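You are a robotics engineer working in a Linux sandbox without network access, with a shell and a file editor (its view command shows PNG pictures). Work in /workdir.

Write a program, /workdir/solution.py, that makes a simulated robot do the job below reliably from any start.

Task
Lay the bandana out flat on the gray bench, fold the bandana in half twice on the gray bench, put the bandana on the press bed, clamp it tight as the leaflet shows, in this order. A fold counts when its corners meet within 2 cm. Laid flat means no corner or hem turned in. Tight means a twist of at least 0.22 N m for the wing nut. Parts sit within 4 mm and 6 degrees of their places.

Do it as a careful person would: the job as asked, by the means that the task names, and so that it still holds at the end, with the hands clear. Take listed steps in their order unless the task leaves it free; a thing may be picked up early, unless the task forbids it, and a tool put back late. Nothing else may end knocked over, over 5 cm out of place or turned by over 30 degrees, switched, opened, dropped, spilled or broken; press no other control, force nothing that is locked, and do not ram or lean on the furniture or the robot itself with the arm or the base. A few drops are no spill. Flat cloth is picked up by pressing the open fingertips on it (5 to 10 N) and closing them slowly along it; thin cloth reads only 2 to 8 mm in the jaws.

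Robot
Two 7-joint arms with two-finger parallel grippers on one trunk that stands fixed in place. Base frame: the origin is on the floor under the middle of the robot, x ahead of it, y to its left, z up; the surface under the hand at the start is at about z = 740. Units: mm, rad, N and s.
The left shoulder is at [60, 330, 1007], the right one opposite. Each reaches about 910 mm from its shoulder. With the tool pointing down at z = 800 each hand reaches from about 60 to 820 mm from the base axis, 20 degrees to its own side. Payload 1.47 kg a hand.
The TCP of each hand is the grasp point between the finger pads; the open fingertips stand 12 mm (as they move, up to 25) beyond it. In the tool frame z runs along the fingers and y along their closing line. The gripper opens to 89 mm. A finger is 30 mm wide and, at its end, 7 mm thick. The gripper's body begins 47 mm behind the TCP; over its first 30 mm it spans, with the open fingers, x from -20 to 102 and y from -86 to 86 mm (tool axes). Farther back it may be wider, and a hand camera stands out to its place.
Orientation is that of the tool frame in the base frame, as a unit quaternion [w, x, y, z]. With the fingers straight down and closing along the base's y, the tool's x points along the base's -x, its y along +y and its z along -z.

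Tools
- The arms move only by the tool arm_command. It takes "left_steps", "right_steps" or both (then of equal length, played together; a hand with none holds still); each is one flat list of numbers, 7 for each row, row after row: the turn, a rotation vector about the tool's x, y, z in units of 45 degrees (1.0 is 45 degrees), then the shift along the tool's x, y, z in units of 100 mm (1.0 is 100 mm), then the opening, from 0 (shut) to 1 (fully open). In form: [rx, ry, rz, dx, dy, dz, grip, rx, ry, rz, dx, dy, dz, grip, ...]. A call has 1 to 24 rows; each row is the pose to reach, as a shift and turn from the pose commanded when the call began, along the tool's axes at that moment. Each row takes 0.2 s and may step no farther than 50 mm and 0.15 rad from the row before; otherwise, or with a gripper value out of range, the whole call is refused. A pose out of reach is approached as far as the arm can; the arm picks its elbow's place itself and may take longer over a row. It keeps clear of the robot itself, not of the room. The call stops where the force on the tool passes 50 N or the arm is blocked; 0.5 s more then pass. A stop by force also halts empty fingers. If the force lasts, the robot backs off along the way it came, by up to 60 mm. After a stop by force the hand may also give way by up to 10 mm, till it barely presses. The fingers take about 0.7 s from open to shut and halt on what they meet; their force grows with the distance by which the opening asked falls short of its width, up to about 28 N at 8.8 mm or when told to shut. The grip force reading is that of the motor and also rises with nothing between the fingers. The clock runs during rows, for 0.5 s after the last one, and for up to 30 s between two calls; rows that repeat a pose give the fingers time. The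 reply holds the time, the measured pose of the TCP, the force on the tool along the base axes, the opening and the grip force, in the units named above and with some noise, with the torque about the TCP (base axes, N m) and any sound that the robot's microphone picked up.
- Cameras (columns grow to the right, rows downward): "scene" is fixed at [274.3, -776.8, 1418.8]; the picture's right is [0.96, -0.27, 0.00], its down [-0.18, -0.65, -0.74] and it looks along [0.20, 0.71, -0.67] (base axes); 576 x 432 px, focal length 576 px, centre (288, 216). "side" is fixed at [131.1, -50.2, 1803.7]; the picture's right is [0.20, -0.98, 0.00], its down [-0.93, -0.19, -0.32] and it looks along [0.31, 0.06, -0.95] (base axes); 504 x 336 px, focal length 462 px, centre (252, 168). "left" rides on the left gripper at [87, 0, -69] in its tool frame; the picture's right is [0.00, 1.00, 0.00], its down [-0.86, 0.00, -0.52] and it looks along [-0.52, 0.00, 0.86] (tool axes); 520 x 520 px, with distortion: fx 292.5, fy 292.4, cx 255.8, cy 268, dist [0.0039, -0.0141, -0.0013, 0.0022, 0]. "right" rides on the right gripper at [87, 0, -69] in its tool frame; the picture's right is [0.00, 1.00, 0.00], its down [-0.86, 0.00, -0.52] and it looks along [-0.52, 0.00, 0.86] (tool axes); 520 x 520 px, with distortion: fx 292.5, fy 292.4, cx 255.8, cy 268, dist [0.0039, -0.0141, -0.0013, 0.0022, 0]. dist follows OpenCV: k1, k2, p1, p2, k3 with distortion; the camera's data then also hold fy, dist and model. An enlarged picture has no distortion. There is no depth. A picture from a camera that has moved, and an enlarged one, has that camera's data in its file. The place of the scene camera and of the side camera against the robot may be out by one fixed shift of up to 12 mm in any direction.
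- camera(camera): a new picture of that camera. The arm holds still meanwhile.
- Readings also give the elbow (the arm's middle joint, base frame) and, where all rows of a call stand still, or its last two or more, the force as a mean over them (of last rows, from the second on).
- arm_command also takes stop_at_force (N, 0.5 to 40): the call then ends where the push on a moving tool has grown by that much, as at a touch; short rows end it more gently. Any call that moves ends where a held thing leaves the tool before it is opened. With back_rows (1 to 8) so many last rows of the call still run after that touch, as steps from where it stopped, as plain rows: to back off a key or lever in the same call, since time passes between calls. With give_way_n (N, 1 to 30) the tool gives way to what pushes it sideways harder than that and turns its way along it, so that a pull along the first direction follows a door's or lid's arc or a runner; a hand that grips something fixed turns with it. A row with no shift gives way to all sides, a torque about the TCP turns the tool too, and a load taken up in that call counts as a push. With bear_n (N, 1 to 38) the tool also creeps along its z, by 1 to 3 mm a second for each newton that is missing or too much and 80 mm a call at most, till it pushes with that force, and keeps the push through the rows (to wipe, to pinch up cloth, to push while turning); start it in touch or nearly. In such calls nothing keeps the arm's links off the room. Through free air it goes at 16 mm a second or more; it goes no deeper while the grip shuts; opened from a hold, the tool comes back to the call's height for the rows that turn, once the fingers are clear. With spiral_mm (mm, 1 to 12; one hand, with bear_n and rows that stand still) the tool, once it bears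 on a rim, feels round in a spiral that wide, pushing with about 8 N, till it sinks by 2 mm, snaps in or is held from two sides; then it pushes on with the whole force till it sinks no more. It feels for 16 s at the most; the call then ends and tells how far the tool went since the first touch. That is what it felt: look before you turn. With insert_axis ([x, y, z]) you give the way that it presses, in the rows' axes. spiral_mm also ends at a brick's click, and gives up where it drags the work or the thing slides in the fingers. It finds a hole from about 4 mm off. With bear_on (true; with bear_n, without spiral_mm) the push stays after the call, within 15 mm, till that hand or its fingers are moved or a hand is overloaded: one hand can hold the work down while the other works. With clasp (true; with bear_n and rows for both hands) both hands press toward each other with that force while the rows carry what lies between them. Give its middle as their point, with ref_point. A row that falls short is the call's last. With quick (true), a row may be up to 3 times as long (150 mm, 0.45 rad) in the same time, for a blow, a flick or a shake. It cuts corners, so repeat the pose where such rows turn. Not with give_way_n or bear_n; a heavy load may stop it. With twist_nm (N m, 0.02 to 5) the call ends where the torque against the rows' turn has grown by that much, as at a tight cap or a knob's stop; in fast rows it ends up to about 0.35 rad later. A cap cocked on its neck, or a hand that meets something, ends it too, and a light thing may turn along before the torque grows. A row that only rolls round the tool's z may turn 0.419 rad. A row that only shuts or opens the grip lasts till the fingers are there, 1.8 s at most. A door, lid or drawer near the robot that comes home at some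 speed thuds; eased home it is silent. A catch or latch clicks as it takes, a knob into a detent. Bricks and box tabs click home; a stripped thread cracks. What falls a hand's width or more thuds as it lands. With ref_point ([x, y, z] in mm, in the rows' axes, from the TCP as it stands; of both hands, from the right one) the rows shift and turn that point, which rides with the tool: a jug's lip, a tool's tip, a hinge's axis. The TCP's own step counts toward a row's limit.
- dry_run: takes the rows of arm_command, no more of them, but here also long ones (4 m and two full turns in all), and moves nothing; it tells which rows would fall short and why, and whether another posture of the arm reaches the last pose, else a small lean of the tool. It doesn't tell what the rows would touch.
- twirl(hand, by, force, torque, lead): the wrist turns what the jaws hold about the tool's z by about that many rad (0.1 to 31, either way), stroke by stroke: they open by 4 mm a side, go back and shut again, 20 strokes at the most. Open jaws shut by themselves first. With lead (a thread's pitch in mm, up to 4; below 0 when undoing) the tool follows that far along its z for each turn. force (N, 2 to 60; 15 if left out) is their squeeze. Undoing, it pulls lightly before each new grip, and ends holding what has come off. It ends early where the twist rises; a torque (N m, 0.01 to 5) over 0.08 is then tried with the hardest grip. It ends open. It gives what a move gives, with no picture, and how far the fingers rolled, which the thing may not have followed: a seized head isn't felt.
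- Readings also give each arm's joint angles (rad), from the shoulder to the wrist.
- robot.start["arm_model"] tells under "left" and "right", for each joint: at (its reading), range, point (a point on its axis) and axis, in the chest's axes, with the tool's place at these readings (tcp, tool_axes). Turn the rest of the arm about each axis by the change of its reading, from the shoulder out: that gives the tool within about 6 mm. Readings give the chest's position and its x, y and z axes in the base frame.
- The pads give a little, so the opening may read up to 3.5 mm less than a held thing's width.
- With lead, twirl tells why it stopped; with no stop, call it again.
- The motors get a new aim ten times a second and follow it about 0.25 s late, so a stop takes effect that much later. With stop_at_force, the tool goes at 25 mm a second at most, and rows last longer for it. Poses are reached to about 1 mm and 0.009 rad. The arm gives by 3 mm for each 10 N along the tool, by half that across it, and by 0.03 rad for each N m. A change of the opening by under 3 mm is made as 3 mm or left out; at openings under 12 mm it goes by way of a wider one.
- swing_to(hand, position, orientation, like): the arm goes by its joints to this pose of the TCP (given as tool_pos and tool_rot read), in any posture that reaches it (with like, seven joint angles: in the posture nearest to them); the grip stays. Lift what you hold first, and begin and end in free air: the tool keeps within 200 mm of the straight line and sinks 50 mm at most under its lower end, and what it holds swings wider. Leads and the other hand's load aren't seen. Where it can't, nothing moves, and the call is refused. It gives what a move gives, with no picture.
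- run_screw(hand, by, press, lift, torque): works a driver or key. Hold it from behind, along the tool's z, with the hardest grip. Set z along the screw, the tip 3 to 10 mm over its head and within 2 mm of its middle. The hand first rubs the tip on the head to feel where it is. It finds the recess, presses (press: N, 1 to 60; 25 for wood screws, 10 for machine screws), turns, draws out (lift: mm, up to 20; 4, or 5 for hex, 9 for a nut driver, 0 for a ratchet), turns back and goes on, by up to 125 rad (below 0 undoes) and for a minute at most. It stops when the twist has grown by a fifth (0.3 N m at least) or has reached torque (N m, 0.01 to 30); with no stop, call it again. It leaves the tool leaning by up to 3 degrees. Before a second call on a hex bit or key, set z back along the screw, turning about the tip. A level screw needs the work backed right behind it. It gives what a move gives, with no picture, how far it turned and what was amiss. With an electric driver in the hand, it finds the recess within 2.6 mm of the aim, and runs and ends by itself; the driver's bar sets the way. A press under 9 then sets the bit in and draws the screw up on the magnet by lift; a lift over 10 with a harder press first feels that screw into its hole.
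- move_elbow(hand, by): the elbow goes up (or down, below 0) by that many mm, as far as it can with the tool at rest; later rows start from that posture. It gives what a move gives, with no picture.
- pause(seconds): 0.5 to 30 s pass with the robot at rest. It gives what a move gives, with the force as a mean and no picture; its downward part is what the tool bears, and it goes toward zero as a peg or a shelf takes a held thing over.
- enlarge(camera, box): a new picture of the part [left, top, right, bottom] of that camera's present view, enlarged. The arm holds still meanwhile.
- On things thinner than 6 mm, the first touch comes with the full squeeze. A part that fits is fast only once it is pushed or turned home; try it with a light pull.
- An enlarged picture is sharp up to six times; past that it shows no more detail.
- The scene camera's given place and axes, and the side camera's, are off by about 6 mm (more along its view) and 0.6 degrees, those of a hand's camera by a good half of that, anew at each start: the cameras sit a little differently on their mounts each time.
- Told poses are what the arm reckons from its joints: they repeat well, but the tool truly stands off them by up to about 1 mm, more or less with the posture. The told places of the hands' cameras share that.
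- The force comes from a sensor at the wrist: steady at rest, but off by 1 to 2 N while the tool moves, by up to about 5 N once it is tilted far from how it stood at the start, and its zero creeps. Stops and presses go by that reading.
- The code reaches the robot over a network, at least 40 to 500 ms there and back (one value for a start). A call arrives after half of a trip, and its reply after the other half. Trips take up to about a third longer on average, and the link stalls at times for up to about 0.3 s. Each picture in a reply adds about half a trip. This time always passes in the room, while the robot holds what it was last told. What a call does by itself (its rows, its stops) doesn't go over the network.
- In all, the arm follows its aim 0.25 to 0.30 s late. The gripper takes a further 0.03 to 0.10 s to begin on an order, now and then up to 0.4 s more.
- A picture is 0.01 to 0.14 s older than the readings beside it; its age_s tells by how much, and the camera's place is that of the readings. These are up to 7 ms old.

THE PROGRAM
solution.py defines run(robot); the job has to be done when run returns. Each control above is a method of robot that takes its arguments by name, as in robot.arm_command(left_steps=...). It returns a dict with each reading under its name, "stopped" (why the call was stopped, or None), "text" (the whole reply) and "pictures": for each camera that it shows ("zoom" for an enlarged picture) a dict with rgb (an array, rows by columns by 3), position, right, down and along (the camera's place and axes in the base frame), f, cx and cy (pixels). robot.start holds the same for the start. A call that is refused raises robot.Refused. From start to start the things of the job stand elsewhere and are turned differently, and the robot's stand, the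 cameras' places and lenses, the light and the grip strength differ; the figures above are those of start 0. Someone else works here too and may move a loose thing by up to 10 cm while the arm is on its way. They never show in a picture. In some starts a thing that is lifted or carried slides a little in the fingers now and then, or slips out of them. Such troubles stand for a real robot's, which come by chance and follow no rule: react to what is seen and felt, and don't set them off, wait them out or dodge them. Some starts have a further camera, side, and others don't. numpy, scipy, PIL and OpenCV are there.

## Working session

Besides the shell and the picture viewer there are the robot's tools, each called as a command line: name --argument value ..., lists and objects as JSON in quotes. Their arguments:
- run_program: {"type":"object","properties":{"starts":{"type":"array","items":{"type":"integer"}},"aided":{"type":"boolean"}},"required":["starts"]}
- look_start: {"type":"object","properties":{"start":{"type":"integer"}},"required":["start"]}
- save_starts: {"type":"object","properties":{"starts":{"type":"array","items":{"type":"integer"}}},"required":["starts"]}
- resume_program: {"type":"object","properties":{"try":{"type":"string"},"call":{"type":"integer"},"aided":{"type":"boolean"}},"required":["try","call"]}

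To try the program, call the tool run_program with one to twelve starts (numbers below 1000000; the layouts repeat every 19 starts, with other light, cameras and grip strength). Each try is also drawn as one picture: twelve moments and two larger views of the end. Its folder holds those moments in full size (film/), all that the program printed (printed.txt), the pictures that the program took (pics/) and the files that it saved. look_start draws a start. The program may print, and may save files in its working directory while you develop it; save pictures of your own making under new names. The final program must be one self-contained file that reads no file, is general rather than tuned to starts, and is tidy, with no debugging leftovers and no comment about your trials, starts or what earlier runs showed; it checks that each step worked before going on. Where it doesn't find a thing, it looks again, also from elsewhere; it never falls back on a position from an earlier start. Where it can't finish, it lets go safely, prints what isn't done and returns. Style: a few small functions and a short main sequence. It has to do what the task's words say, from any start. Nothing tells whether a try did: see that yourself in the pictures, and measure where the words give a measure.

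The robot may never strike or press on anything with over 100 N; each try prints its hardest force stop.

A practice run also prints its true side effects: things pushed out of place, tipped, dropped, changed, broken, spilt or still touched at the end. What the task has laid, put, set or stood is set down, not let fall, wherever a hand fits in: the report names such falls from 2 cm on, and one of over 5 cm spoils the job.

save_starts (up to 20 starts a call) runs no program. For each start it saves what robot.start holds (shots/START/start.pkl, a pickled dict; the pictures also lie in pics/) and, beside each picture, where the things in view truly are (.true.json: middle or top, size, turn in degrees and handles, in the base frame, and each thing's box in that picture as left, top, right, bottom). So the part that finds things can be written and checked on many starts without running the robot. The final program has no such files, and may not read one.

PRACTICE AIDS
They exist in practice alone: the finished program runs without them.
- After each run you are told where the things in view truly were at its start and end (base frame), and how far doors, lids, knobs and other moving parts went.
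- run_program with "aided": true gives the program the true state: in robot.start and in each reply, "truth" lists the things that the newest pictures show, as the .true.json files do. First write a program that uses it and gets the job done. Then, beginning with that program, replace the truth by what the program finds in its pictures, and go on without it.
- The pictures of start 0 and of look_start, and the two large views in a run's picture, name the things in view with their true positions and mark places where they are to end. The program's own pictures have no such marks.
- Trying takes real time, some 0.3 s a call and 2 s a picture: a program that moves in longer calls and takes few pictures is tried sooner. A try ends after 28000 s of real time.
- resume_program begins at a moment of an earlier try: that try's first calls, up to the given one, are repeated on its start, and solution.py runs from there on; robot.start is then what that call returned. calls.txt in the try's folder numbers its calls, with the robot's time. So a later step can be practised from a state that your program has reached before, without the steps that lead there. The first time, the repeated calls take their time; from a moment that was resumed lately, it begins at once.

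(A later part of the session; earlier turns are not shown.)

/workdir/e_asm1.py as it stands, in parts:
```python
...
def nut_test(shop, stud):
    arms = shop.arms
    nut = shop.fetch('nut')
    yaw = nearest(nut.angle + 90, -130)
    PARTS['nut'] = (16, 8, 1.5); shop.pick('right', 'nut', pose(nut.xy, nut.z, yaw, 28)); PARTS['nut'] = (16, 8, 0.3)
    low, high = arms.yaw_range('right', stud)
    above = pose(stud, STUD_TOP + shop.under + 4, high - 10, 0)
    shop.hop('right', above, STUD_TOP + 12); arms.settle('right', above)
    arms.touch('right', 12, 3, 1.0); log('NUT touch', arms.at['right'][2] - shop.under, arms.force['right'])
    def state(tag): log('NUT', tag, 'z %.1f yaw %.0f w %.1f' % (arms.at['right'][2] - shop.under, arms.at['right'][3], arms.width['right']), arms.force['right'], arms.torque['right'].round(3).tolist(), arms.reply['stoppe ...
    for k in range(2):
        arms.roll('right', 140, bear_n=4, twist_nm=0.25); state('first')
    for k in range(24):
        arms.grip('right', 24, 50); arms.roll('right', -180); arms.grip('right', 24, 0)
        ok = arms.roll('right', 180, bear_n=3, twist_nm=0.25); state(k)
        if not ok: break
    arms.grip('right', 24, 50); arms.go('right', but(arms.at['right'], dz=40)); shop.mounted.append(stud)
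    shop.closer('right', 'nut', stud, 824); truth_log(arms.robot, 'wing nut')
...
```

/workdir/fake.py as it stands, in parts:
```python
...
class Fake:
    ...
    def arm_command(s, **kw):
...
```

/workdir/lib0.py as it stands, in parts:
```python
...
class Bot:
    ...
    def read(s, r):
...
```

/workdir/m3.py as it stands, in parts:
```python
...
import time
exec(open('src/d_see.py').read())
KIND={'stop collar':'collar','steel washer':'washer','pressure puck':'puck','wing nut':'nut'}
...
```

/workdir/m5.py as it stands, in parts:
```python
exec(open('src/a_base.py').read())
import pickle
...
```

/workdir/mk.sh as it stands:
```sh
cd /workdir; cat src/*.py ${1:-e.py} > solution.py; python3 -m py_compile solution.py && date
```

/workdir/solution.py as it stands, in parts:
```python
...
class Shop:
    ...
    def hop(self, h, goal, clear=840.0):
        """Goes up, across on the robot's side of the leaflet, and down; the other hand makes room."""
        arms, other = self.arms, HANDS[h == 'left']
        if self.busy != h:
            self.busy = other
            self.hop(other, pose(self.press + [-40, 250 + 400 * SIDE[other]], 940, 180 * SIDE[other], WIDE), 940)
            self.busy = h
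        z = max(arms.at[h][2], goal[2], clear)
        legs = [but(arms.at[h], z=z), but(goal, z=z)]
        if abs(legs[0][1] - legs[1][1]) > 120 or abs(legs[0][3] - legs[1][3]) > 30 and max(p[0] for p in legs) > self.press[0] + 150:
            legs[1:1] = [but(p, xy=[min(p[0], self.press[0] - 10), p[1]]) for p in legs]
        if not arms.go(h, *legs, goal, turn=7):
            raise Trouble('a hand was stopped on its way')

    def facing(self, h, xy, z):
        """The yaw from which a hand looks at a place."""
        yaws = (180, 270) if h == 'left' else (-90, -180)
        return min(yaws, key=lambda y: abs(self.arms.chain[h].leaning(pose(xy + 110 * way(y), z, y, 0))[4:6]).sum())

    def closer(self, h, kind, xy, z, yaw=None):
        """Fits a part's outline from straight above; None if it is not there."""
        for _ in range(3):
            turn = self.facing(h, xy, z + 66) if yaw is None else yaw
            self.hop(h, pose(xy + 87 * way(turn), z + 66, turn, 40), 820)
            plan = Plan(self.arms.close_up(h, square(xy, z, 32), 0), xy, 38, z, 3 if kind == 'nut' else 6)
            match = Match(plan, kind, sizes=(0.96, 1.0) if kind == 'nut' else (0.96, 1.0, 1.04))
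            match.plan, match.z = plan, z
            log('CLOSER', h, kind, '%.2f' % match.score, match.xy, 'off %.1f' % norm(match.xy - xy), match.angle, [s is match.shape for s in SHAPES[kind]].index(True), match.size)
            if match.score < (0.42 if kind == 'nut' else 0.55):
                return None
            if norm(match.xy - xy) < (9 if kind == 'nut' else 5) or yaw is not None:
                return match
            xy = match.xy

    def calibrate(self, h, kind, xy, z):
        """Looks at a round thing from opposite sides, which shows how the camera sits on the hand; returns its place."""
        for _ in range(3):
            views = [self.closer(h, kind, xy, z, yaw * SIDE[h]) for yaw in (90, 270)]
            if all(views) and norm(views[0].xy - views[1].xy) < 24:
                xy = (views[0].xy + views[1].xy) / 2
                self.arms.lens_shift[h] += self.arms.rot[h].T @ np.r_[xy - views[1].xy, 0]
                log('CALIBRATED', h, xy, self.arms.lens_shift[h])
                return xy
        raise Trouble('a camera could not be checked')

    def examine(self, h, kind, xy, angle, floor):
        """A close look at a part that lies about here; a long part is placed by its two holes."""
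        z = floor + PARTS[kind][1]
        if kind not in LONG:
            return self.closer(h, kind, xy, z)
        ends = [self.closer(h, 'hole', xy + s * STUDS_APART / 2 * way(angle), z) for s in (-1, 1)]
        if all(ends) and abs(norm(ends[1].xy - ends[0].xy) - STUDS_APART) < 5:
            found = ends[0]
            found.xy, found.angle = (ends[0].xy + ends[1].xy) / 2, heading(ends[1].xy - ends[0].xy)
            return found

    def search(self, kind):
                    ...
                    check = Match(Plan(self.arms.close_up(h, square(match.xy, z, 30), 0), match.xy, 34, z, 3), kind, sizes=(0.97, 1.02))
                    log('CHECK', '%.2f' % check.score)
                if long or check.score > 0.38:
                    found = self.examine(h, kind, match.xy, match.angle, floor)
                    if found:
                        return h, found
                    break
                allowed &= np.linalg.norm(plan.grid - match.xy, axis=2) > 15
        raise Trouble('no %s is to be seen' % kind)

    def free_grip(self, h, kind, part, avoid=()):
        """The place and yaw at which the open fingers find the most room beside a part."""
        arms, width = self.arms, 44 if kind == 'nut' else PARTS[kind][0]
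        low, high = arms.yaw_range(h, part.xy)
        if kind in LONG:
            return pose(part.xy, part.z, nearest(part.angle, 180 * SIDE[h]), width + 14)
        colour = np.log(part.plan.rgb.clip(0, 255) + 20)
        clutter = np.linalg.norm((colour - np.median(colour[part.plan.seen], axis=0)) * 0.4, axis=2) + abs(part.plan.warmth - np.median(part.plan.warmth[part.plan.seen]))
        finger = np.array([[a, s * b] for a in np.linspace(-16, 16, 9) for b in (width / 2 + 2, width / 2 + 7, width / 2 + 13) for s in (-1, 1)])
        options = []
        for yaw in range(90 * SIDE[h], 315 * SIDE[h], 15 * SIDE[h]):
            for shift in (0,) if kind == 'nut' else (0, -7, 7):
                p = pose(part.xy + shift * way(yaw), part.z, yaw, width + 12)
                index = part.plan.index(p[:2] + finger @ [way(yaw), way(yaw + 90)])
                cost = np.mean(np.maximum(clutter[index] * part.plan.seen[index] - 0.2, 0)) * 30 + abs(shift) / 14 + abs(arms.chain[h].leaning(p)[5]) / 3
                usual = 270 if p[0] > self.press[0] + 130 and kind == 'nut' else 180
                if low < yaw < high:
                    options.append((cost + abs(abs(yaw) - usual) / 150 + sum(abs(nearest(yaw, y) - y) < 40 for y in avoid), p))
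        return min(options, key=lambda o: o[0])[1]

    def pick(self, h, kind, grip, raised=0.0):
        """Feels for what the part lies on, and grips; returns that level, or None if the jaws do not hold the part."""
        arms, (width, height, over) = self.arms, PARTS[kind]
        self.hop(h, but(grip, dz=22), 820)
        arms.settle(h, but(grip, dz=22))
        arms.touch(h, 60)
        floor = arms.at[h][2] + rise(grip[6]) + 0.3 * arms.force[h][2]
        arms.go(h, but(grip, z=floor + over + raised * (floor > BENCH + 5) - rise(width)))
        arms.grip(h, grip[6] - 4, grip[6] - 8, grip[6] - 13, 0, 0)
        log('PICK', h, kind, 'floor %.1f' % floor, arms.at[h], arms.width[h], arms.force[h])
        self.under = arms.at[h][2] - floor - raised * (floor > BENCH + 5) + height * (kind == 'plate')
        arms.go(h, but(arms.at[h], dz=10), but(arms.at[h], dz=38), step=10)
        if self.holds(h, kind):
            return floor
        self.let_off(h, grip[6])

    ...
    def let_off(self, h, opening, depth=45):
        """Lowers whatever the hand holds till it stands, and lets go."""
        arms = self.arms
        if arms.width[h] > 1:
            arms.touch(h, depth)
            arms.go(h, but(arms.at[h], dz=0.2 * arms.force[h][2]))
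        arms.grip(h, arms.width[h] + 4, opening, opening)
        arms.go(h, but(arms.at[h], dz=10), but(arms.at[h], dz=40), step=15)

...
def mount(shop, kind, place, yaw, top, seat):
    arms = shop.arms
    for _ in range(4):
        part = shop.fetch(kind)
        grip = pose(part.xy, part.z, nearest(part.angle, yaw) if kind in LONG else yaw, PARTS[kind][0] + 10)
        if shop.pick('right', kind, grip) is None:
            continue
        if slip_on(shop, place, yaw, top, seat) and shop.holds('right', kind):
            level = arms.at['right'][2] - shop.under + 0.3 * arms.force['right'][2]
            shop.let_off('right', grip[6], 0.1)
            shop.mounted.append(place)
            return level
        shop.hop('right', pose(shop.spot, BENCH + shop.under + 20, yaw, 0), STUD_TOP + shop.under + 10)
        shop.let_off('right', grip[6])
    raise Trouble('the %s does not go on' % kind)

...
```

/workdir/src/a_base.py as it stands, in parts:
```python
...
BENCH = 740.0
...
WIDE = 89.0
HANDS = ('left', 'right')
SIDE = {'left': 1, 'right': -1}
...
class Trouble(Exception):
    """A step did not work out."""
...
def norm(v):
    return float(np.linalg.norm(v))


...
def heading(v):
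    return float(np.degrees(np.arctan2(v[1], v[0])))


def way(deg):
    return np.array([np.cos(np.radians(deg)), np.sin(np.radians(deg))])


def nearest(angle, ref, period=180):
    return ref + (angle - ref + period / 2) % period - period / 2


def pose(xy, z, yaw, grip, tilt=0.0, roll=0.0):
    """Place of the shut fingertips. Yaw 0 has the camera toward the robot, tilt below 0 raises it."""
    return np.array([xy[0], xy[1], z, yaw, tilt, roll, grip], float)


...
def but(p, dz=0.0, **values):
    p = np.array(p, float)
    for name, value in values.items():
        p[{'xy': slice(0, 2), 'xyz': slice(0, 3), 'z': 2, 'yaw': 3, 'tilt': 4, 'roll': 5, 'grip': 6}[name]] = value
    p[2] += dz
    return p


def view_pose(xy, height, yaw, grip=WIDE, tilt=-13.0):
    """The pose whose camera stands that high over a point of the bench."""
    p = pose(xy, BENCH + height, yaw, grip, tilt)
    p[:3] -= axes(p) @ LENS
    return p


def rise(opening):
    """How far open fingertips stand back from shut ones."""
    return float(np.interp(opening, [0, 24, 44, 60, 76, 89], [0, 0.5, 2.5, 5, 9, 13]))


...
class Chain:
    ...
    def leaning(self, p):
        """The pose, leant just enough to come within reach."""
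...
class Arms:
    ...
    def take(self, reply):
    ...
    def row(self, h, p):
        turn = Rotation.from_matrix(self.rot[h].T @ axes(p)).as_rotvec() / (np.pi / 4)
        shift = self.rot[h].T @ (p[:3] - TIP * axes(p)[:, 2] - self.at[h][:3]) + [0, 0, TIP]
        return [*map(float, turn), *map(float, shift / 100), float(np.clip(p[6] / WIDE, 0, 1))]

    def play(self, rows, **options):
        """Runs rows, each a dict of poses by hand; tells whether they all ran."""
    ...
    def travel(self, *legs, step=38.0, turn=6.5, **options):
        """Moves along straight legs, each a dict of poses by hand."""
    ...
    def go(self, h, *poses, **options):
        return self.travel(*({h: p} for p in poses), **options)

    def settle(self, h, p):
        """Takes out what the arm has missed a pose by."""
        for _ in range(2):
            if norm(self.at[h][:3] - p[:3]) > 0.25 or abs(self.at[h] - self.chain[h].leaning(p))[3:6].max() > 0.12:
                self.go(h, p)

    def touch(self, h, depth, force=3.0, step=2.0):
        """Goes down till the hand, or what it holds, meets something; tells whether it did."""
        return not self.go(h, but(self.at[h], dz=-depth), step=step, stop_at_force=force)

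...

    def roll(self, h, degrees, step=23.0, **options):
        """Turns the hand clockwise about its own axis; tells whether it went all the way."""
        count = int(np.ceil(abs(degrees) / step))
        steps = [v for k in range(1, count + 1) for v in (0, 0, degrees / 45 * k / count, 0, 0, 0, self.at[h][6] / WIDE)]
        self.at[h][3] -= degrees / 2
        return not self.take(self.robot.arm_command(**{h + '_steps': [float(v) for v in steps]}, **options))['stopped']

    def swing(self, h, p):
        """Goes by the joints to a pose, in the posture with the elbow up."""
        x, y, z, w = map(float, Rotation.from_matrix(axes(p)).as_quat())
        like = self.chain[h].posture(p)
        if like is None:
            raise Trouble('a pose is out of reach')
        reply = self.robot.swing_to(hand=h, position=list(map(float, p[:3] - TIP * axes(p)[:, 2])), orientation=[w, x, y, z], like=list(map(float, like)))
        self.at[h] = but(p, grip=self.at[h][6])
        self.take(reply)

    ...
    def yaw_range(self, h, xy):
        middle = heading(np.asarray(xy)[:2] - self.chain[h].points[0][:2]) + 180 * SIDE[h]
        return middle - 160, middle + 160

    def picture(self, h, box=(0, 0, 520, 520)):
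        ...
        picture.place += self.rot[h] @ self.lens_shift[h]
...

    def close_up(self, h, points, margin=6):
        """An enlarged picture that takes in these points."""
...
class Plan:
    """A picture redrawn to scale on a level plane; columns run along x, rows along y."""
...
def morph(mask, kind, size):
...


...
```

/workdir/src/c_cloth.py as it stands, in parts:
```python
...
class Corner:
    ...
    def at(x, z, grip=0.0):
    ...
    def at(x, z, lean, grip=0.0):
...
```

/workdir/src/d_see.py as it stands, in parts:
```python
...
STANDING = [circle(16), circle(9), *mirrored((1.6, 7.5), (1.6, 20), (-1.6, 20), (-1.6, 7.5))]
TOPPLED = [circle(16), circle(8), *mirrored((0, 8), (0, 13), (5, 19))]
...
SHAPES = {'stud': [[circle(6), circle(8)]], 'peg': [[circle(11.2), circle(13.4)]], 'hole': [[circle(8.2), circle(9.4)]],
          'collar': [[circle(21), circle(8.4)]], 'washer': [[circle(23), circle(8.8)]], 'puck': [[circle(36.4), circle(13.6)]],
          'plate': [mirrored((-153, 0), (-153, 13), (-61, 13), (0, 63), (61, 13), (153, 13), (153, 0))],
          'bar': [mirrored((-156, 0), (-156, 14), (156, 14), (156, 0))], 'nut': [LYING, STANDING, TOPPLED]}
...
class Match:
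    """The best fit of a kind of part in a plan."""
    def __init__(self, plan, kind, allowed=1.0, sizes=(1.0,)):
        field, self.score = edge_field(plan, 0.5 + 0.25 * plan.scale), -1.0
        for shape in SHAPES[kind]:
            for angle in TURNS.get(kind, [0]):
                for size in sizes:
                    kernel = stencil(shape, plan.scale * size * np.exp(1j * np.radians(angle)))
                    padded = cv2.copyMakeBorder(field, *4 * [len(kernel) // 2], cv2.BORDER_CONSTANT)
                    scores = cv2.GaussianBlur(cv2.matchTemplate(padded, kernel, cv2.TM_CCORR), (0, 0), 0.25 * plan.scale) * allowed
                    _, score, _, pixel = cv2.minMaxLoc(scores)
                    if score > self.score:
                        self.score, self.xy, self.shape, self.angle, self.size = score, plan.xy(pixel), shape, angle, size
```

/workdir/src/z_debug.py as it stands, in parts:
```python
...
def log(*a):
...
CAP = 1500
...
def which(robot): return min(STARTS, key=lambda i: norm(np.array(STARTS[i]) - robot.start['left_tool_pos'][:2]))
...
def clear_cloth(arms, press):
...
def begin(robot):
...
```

```bash
cd /workdir
python3 - <<'E'
s=open('src/d_see.py').read()
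s=s.replace("cv2.TM_CCORR), (0, 0), 0.25 * plan.scale) * allowed","cv2.TM_CCORR), (0, 0), 0.25 * plan.scale) * allowed\n                    scores *= 0.85 if shape is TOPPLED else 1")
open('src/d_see.py','w').write(s)
s=open('src/a_base.py').read()
a=s.index("    def settle(self"); b=s.index("    def touch(self")
s=s[:a]+s[b:]
a=s.index("    def roll(self"); b=s.index("    def swing(self")
s=s[:a]+'''    def twist(self, h, stages, **options):
        """Runs stages of (degrees clockwise about the hand's own axis, degrees a row, sinking, opening); tells whether they all ran."""
        rows, angle, depth = [], 0.0, 0.0
        for degrees, step, sinking, opening in stages:
            count, depth = int(np.ceil(abs(degrees) / step)) or 1, depth + sinking
            rows += [[0, 0, (angle + degrees * k / count) / 45, 0, 0, depth / 100, opening / WIDE] for k in range(1, count + 1)]
            angle += degrees
        self.at[h] = but(self.at[h], yaw=self.at[h][3] - (min(r[2] for r in rows) + max(r[2] for r in rows)) * 22.5, grip=stages[-1][3])
        return not self.take(self.robot.arm_command(**{h + '_steps': [float(v) for row in rows for v in row]}, **options))['stopped']

'''+s[b:]
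open('src/a_base.py','w').write(s)
E
cat > src/e_parts.py <<'E'


# ---------------------------------------------------------------- handling the parts

BED, STUD_TOP, STUDS_APART, PITCH = 756.0, 825.0, 280.0, 1.25
# Width between the jaws, height of the face that is looked at, and how high the fingertips grip over what the part lies on.
PARTS = {'collar': (22, 6, 0), 'plate': (14, 14, 1), 'puck': (38, 18, 2), 'bar': (28, 16, 3), 'washer': (24, 2, 0), 'nut': (16, 8, 0.5)}
LONG = ('plate', 'bar')
# Where to look, from the middle of the press: the parts board and all round it, the free bench, and the press.
TILES = [(x, y) for x in (-130, 50, 230) for y in (570, 730, 890)] + [(x, y) for x in (-120, 70) for y in (400, 230, 60, -110)]
WIDE_TILES = [(0, 820), (0, 650), (0, 480), (0, 280), (0, 0)]


def square(xy, z, half):
    return [[xy[0] + a * half, xy[1] + b * half, z] for a in (-1, 1) for b in (-1, 1)]


def likely(plan, kind):
    """Where a plan has the colour of a kind of part."""
    if kind == 'collar':
        return cv2.blur(plan.light, (25, 25)) < 0.75 * cv2.blur(plan.light, (81, 81))
    if kind in ('washer', 'nut'):
        return plan.seen
    wood = plan.warmth > np.median(plan.warmth[plan.seen]) + 0.15
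    return morph(morph(wood, cv2.MORPH_CLOSE, int(25 * plan.scale) | 1), cv2.MORPH_ERODE, int((50 if kind == 'plate' else 8) * plan.scale) | 1)


class Shop:
    """Finds the press's parts and moves them: the left hand fetches them to a spot between the arms, the right one mounts them."""

    def __init__(self, arms, press):
        self.arms, self.press = arms, press
        self.spot = np.array([min(press[0] - 30, 470), press[1] + 260])
        self.mounted, self.busy, self.under = [], None, 0.0

    def hop(self, h, goal, clear=820.0):
        """Goes up, across on the robot's side of the leaflet, and down, while the other hand makes room."""
        arms, other = self.arms, HANDS[h == 'left']
        legs = self.route(h, goal, clear)
        if self.busy != h:
            away = self.route(other, pose(self.press + [-40, 250 + 400 * SIDE[other]], 900, 135 * SIDE[other] + 45, 40), 880)
            legs = away[:-2] + [{**leg, **away[-1]} for leg in legs]
        self.busy = h
        if not arms.travel(*legs, turn=7):
            raise Trouble('a hand was stopped on its way')

    def route(self, h, goal, clear):
        now, lane = self.arms.at[h], self.press[0] - 10
        z = max(now[2], goal[2], clear)
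        legs = [but(now, z=z), but(goal, z=z), goal]
        if abs(now[1] - goal[1]) > 120 or abs(now[3] - goal[3]) > 30 and max(now[0], goal[0]) > lane + 160:
            legs[1:1] = [but(p, xy=[min(p[0], lane), p[1]]) for p in legs[:2]]
        return [{h: p} for p, before in zip(legs, [now + 2] + legs) if norm(p - before) > 1 or p is goal]

    def facing(self, h, xy, z):
        """The yaw from which a hand looks at a place."""
        yaws = (180, 270) if h == 'left' else (-90, -180)
        return min(yaws, key=lambda y: abs(self.arms.chain[h].leaning(pose(xy + 110 * way(y), z, y, 0))[4:6]).sum())

    def closer(self, h, kind, xy, z, yaw=None):
        """Fits a part's outline from straight above; None if it is not there."""
        for _ in range(3):
            turn = self.facing(h, xy, z + 66) if yaw is None else yaw
            self.hop(h, pose(xy + 87 * way(turn), z + 66, turn, 40), 845 if xy[1] < self.press[1] + 120 else 0)
            plan = Plan(self.arms.close_up(h, square(xy, z, 32), 0), xy, 38, z, 3 if kind == 'nut' else 6)
            match = Match(plan, kind, sizes=(0.98,) if kind == 'nut' else (0.96, 1.0, 1.04))
            match.plan, match.z = plan, z
            log('CLOSER', h, kind, '%.2f' % match.score, match.xy, 'off %.1f' % norm(match.xy - xy), match.angle, [s is match.shape for s in SHAPES[kind]].index(True), match.size)
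            if match.score < (0.42 if kind == 'nut' else 0.55):
                return None
            if norm(match.xy - xy) < (11 if kind == 'nut' else 7) or yaw is not None:
                return match
            xy = match.xy

    def calibrate(self, h, kind, xy, z):
        """Looks at a round thing from opposite sides, which shows how the camera sits on the hand; returns its place."""
        for _ in range(3):
            views = [self.closer(h, kind, xy, z, yaw * SIDE[h]) for yaw in ((90, 270) if h == 'left' else (270, 90))]
            if all(views) and norm(views[0].xy - views[1].xy) < 24:
                xy = (views[0].xy + views[1].xy) / 2
                self.arms.lens_shift[h] += self.arms.rot[h].T @ np.r_[xy - views[1].xy, 0]
                log('CALIBRATED', h, xy, self.arms.lens_shift[h])
                return xy
        raise Trouble('a camera could not be checked')

    def examine(self, h, kind, xy, angle=0.0, floor=BENCH):
        """A close look at a part that lies about here; a long part is placed by its two holes."""
        z = floor + PARTS[kind][1]
        if kind not in LONG:
            return self.closer(h, kind, xy, z)
        ends = []
        for s in (-1, 1):
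            ends.append(self.closer(h, 'hole', xy + s * STUDS_APART / 2 * way(angle), z))
            if not ends[-1]:
                return None
        if abs(norm(ends[1].xy - ends[0].xy) - STUDS_APART) < 5:
            ends[0].xy, ends[0].angle = (ends[0].xy + ends[1].xy) / 2, heading(ends[1].xy - ends[0].xy)
            return ends[0]

    def scan(self, h, kind, xy):
        """Looks for a part round a place."""
        long, rel = kind in LONG, xy - self.press
        floor = BENCH + (12 if rel[1] > 500 else 0 if rel[1] > 120 else 16)
        z, half = floor + PARTS[kind][1], 280 if long else 125
        self.hop(h, view_pose(xy, 430, 270 * SIDE[h], 40) if long else view_pose(xy, 330, self.facing(h, xy, 960), 40))
        plan = Plan(self.arms.close_up(h, square(xy, z, half - 5), 0), xy, half, z, 0.4 if long else 1.6)
        x, y = np.moveaxis(plan.grid - self.press, 2, 0)
        allowed = likely(plan, kind) & (x > -212) & ((x < 185) | (y > 480) | (y < 0))
        for place in self.mounted * (not long):
            allowed &= np.linalg.norm(plan.grid - place, axis=2) > 45
        for _ in range(3):
            match = Match(plan, kind, allowed)
            log('TILE', kind, rel, '%.2f' % match.score, match.xy, match.angle)
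            if match.score < 0.36:
                return None
            check = match if long else Match(Plan(self.arms.close_up(h, square(match.xy, z, 30), 0), match.xy, 34, z, 3), kind)
            log('CHECK', '%.2f' % check.score)
            if check.score > (0.4 if kind == 'nut' else 0.48):
                return self.examine(h, kind, match.xy, match.angle, floor)
            allowed &= np.linalg.norm(plan.grid - match.xy, axis=2) > 15

    def search(self, kind, hint):
        """Looks for a part where it is expected and then ever farther off; returns the hand that found it, and the part."""
        tiles = sorted(self.press + (WIDE_TILES if kind in LONG else TILES), key=lambda xy: norm(xy - hint))
        for xy in [np.clip(hint, self.press + [-130, -110], self.press + [230 if hint[1] > self.press[1] + 560 else 70, 890]), *tiles, *tiles[:4]]:
            h = HANDS[int(xy[1] < self.press[1] + 200)]
            part = self.scan(h, kind, xy)
            if part:
                return h, part
        raise Missing('no %s is to be seen' % kind)

    def free_grip(self, h, kind, part, tried):
        """The place and yaw at which the open fingers find the most room beside a part."""
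        arms, width = self.arms, 44 if kind == 'nut' else PARTS[kind][0]
        if kind in LONG:
            return pose(part.xy, part.z, nearest(part.angle, 180 * SIDE[h]), width + 14)
        plan, (low, high), options = part.plan, arms.yaw_range(h, part.xy), []
        clutter = abs(np.log(plan.light / np.median(plan.light[plan.seen]))) * 0.7 + abs(plan.warmth - np.median(plan.warmth[plan.seen]))
        finger = np.array([[a, s * (width / 2 + b)] for a in np.linspace(-16, 16, 9) for b in (2, 7, 13) for s in (-1, 1)])
        usual = 270 if part.xy[0] > self.press[0] + 130 and kind == 'nut' else 180
        for yaw in (y * SIDE[h] for y in range(90, 315, 15) if low < y * SIDE[h] < high):
            p = pose(part.xy, part.z, yaw, width + 12)
            index = plan.index(part.xy + finger @ [way(yaw), way(yaw + 90)])
            cost = 20 * np.maximum(clutter[index] * plan.seen[index] - 0.3, 0).mean() + abs(arms.chain[h].leaning(p)[5]) / 3
            options.append((cost + abs(abs(yaw) - usual) / 150 + sum(abs(nearest(yaw, y) - y) < 40 for y in tried), p))
        return min(options, key=lambda o: o[0])[1]

    def pick(self, h, kind, grip, height=20.0, on_peg=0.0):
        """Feels for what the part lies on, grips it and lifts it."""
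        arms, (width, _, over) = self.arms, PARTS[kind]
        self.hop(h, but(grip, dz=height), grip[2] + 45)
        arms.touch(h, height + 35, step=2.5)
        floor = arms.at[h][2] + rise(grip[6]) - 1
        raised = on_peg * (floor > BENCH + 5)
        p = but(grip, z=floor + over + raised + 0.7 - rise(width))
        if kind == 'washer' and not raised:
            arms.play([{h: but(arms.at[h], grip=w)} for w in (32, 32, 32, 28, 24, 20, 0, 0)], bear_n=6)
        else:
            arms.play([{h: but(p, grip=w)} for w in (grip[6], grip[6], grip[6] - 5, grip[6] - 10, 0, 0)])
        log('PICK', h, kind, 'floor %.1f' % floor, arms.at[h], arms.width[h], arms.force[h])
        self.under = arms.at[h][2] + 0.1 * arms.force[h][2] - floor - raised + PARTS[kind][1] * (kind == 'plate')
        arms.go(h, but(arms.at[h], dz=10), but(arms.at[h], dz=36), step=13)
        self.check_hold(h, kind)

    def check_hold(self, h, kind):
        width = self.arms.width[h]
        if not (1.5 < width < 44 if kind == 'nut' else abs(width - PARTS[kind][0]) < 3.5):
            raise Trouble('the %s is not in the hand' % kind)

    def let_off(self, h, depth=0.0):
        """Lowers whatever the hand holds till it stands, and lets go."""
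        arms = self.arms
        if depth and arms.width[h] > 1:
            arms.touch(h, depth, step=2.5)
        width, p = arms.width[h], arms.at[h]
        arms.play([{h: but(p, grip=width + more, dz=dz)} for more, dz in ((4, 0), (12, 0), (12, 0), (12, 10), (12, 40))])

    def carry(self, h, place, yaw):
        low, high = self.arms.yaw_range(h, place)
        over_press = self.arms.at[h][1] < self.press[1] + 120
        self.hop(h, pose(place, BENCH + self.under + 12, np.clip(yaw, low + 10, high - 10), 0), over_press * (STUD_TOP + self.under + 10))
        self.let_off(h, 30)

    def stand_up(self, nut, yaw):
        """Takes a lying nut by its wing tips and tips the hand till the nut stands."""
        arms, upright = self.arms, pose(self.spot, BENCH + 60, 70, 0)
        self.pick('left', 'nut', pose(nut.xy + 9 * way(nut.angle), nut.z, yaw, 50), 5)
        arms.go('left', but(arms.at['left'], z=upright[2]), upright, but(upright, tilt=-72), but(upright, tilt=-72, z=BENCH + 32), turn=7)
        self.let_off('left', 22)
        arms.go('left', but(upright, dz=30, grip=arms.at['left'][6]), turn=7)

    def bring(self, kind, hint, place, tried):
        """Finds a part and sets it down at a place on the free bench, a nut standing."""
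        h, part = self.search(kind, hint)
        grip = self.free_grip(h, kind, part, tried)
        on_peg = 0 if tried else {'collar': 6, 'washer': 7}.get(kind, 0)
        tried.append(grip[3])
        self.pick(h, kind, grip, on_peg=on_peg)
        self.carry(h, place, 180 * SIDE[h] if kind in LONG else grip[3] + (nearest(-70 - part.angle, 0, 360) if kind == 'nut' else 0))
        nut = kind == 'nut' and self.examine('left', kind, place)
        if nut and nut.shape is not STANDING:
            low, high = self.arms.yaw_range('left', nut.xy)
            yaw = nearest(nut.angle + 180, (low + high) / 2, 360)
            if low < yaw < high:
                self.stand_up(nut, yaw)

    def recover(self, trouble):
        """Sets down what a hand may still hold; returns where that hand is."""
        arms, h = self.arms, self.busy
        log('RECOVER', trouble, h, arms.at[h], arms.width[h])
        if arms.width[h] > 1 and arms.at[h][6] == 0 and arms.at[h][1] < self.press[1] + 120:
            self.carry(h, self.spot, arms.at[h][3])
        else:
            self.let_off(h, arms.at[h][2] - BENCH + 5 if arms.at[h][6] == 0 else 0)
        return arms.at[h][:2].copy()

    def handle(self, kind, hint, mount=None, place=None, there=False):
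        """Brings a part to the spot and has it mounted; after a miss or a slip it looks for the part and starts over."""
        place, hint, tried = self.spot if place is None else place, self.press + hint, []
        for _ in range(7):
            try:
                if not there:
                    self.bring(kind, hint, place, tried)
                if not mount:
                    return None
                there, hint = False, place
                part = self.examine('right', kind, place + [0, 10] * (kind == 'nut'), floor=BENCH + 3 * (kind == 'nut')) if kind != 'nut' else self.examine('right', kind, place, floor=BENCH + 3)
                if part and (kind != 'nut' or part.shape is STANDING):
                    return mount(part)
            except Trouble as trouble:
                hint = self.recover(trouble)
                there = bool(mount) and norm(hint - place) < 25
        raise Missing('the %s could not be mounted' % kind)


class Missing(Exception):
    """The job cannot go on."""


# ---------------------------------------------------------------- building the press

def slip_on(shop, kind, place, yaw, top, seat):
    """What mounts a part: it lowers the part over a pin, whose top is that high, and returns the height of its underside."""
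    arms = shop.arms

    def underside():
        return arms.at['right'][2] - shop.under

    def mount(part):
        shop.pick('right', kind, pose(part.xy, part.z, nearest(part.angle, yaw) if kind in LONG else yaw, PARTS[kind][0] + 10), 3 if kind != 'plate' else 18)
        shop.hop('right', pose(place, top + shop.under + 3, yaw, 0), max(top, STUD_TOP) + shop.under + 8)
        log('ABOVE', place, arms.at['right'], arms.width['right'])
        if arms.touch('right', 10, 5, 1.0) and underside() > top - 3:
            log('RIM', underside(), arms.force['right'])
            arms.play(2 * [{'right': arms.at['right']}], bear_n=5, spiral_mm=3)
            log('SPIRAL', underside(), arms.force['right'])
        log('ON', arms.at['right'], arms.force['right'], arms.torque['right'])
        if underside() < top - 3:
            arms.touch('right', underside() - seat + (-1 if kind == 'washer' else 4), 6, 4.0)
        log('SEAT', kind, '%.1f %.1f' % (seat, underside()), arms.force['right'], arms.torque['right'], arms.width['right'])
        shop.check_hold('right', kind)
        if underside() > min(seat + 9, top - 3):
            raise Trouble('the %s does not go on' % kind)
        level = underside()
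        shop.let_off('right')
        shop.mounted.append(place)
        return level
    return mount


def turn_nut(arms, strokes, torque, step=23):
    """Turns the nut between the open fingers by half turns; tells whether its twist reached the torque."""
    for k in range(strokes):
        if step > 20:
            ok = arms.twist('right', [(0, 1, 0, 22), (0, 1, 0, 0), (180, step, 0, 0), (0, 1, PITCH / 2, 22), (0, 1, 0, 48), (-180, 23, 0, 48)], twist_nm=torque)
        else:
            ok = arms.twist('right', [(0, 1, 0, 22), (0, 1, 0, 0), (180, step, 0, 0)], twist_nm=torque)
            log('TWIST', arms.torque['right'].round(3).tolist(), arms.at['right'][3], arms.width['right'])
            ok = ok and arms.twist('right', [(0, 1, PITCH / 2, 22), (0, 1, 0, 48), (-180, 23, 0, 48)])
        log('STROKE', k, ok, arms.at['right'], arms.force['right'], arms.torque['right'].round(3).tolist(), arms.width['right'], arms.reply['stopped'])
        if not ok:
            return True
    return False


def start_nut(shop, stud, seat):
    """What mounts a nut: it starts the nut on a stud and runs it down to a height; returns the hand's pose round it."""
    arms = shop.arms

    def mount(nut):
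        shop.pick('right', 'nut', pose(nut.xy, nut.z, nearest(nut.angle + 90, -110), 28), 12)
        shop.hop('right', pose(stud, STUD_TOP + shop.under + 3, -40, 0), STUD_TOP + shop.under + 10)
        arms.touch('right', 12, 3, 1.0)
        log('NUT touch', arms.at['right'], shop.under, arms.force['right'])
        arms.twist('right', [(0, 1, 0, 0)] * 4 + [(250, 15, 0, 0)], bear_n=4, twist_nm=0.15)
        log('NUT first', arms.at['right'], arms.force['right'], arms.torque['right'], arms.reply['stopped'])
        shop.check_hold('right', 'nut')
        underside = arms.at['right'][2] - shop.under
        if underside > STUD_TOP - 4:
            raise Trouble('the nut does not go on')
        shop.mounted.append(stud)
        arms.twist('right', [(0, 1, -1, 22), (0, 1, 0, 48), (-180, 23, 0, 48)])
        turn_nut(arms, int(round((STUD_TOP - 7 - seat) / PITCH * 2)), 0.12)
    return mount
E
cat > e.py <<'E'
DEBUG_CLOTH = False; CAP = 1700
def noise(shop):
    arms = shop.arms
    shop.hop('right', pose(shop.spot, 830, -90, 0))
    for d, ax in ((0, 3), (0.5, 3), (-0.5, 3), (2, 3), (-2, 4), (8, 5), (-3, 5)):
        out = []
        for k in range(6):
            p0 = arms.at['right'].copy(); row = [0.] * 7; row[ax] = d / 100
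            arms.take(arms.robot.arm_command(right_steps=row)); out.append((arms.at['right'] - p0)[:3].round(1).tolist())
        log('NOISE', d, ax, out)
def washers(shop):
    arms = shop.arms
    shop.mounted += [shop.press + [x, 685] for x in (-85, 85)]
    shop.handle('washer', [115, 555])
    xy = shop.spot; ok = False
    for k in range(20):
        v = k % 5
        if not ok or k % 4 == 0: xy = shop.closer('right', 'washer', xy, 742).xy
        g = pose(xy, 748, -90 - 30 * (k // 5), 32); shop.hop('right', g, 0); arms.touch('right', 15, 3, 2); p = arms.at['right'].copy()
        if v == 0: arms.go('right', but(p, dz=-1.5)); arms.grip('right', 28, 24, 20, 0, 0)
        if v == 1: arms.play([{'right': but(p, grip=w)} for w in (32, 32, 32, 28, 24, 20, 0, 0)], bear_n=5)
        if v == 2: arms.play([{'right': but(p, grip=w)} for w in (32, 32, 32, 32, 28, 24, 20, 0, 0)], bear_n=12)
        if v == 3: arms.play([{'right': but(p, grip=w)} for w in (32, 32, 32, 28, 25, 21, 21)], bear_n=7)
        if v == 4: arms.go('right', but(p, dz=-3)); arms.grip('right', 0, 0)
        z, f, w = arms.at['right'][2], arms.force['right'][2], arms.width['right']
        arms.go('right', but(arms.at['right'], dz=12), step=6); ok = arms.width['right'] > 18; w2 = arms.width['right']; ff = arms.reply['right_finger_force']
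        if ok: arms.touch('right', 20, 2.5, 1.5)
        log('WASHER', v, 'touch %.1f shut %.1f F %.1f w %.1f -> %.1f ff %.0f down %.1f' % (p[2], z, f, w, w2, ff, arms.at['right'][2]))
        arms.grip('right', 28, 32); xy = arms.at['right'][:2].copy(); arms.go('right', but(arms.at['right'], dz=8))
def job(robot):
    arms, press, ang = begin(robot)
    shop = Shop(arms, press)
    if which(robot) == 6: shop.spot[1] -= 90; noise(shop)
    else: clear_cloth(arms, press)
    studs = [shop.calibrate('right', 'stud', press + s * 140 * way(ang), STUD_TOP) for s in (-1, 1)]
    h, c = shop.search('collar', press + [-85, 685]); shop.calibrate('left', 'collar', c.xy, c.z)
    if which(robot) == 6: return washers(shop)
    middle, along = np.mean(studs, axis=0), heading(studs[1] - studs[0]) - 180
    shop.handle('plate', [0, 615])
    for stud in studs: shop.handle('collar', [0, 685], slip_on(shop, 'collar', stud, -90, STUD_TOP, BED), press + [-130, 180])
    z = shop.handle('plate', [0, 260], slip_on(shop, 'plate', middle, along, STUD_TOP, BED + 6), there=True); log('LEVEL', z)
    z = shop.handle('puck', [-125, 555], slip_on(shop, 'puck', middle, -180, z + 28, z + 14)); log('LEVEL', z)
    z = shop.handle('bar', [0, 750], slip_on(shop, 'bar', middle, along, STUD_TOP, z + 18)); log('LEVEL', z)
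    for stud in studs: log('LEVEL', shop.handle('washer', [115, 555], slip_on(shop, 'washer', stud, -90, STUD_TOP, z + 16)))
    shop.handle('nut', [-130, 650], start_nut(shop, studs[0], z + 18)); first = arms.at['right'].copy(); arms.go('right', but(first, dz=40))
    shop.handle('nut', [230, 650], start_nut(shop, studs[1], z + 18))
    step = 23 if which(robot) == 0 else 9
    turn_nut(arms, 12, 0.3, step); arms.grip('right', 22, 48); arms.go('right', but(arms.at['right'], dz=40))
    shop.hop('right', first, 860); turn_nut(arms, 12, 0.3, step); arms.grip('right', 22, 48); arms.go('right', but(arms.at['right'], dz=40))
    arms.go('right', pose(middle + [0, 130], 830, -270, WIDE, -50)); arms.picture('right')
E
./mk.sh; grep -n "extra" src/z_debug.py | cut -c1-420
```

```text
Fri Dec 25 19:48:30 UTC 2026
26:                extra = [l for l in r['text'].split('\n') if not l.startswith(('left_', 'right_', 'chest', 'clock', 'left joints', 'right joints'))]
28:                log(s.n, name[:5], r['clock'], '%ds' % (_t.time() - s.t0), opt or '', *[f"{h[0]}{r[h+'_tool_pos']} F{r[h+'_wrist_force']} T{r[h+'_torque'][2]} w{r[h+'_width']} q{np.round(r[h+'_joint angles'],1)[[2,6]]}" for h in hs], ' | '.join(extra)[:200])
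```

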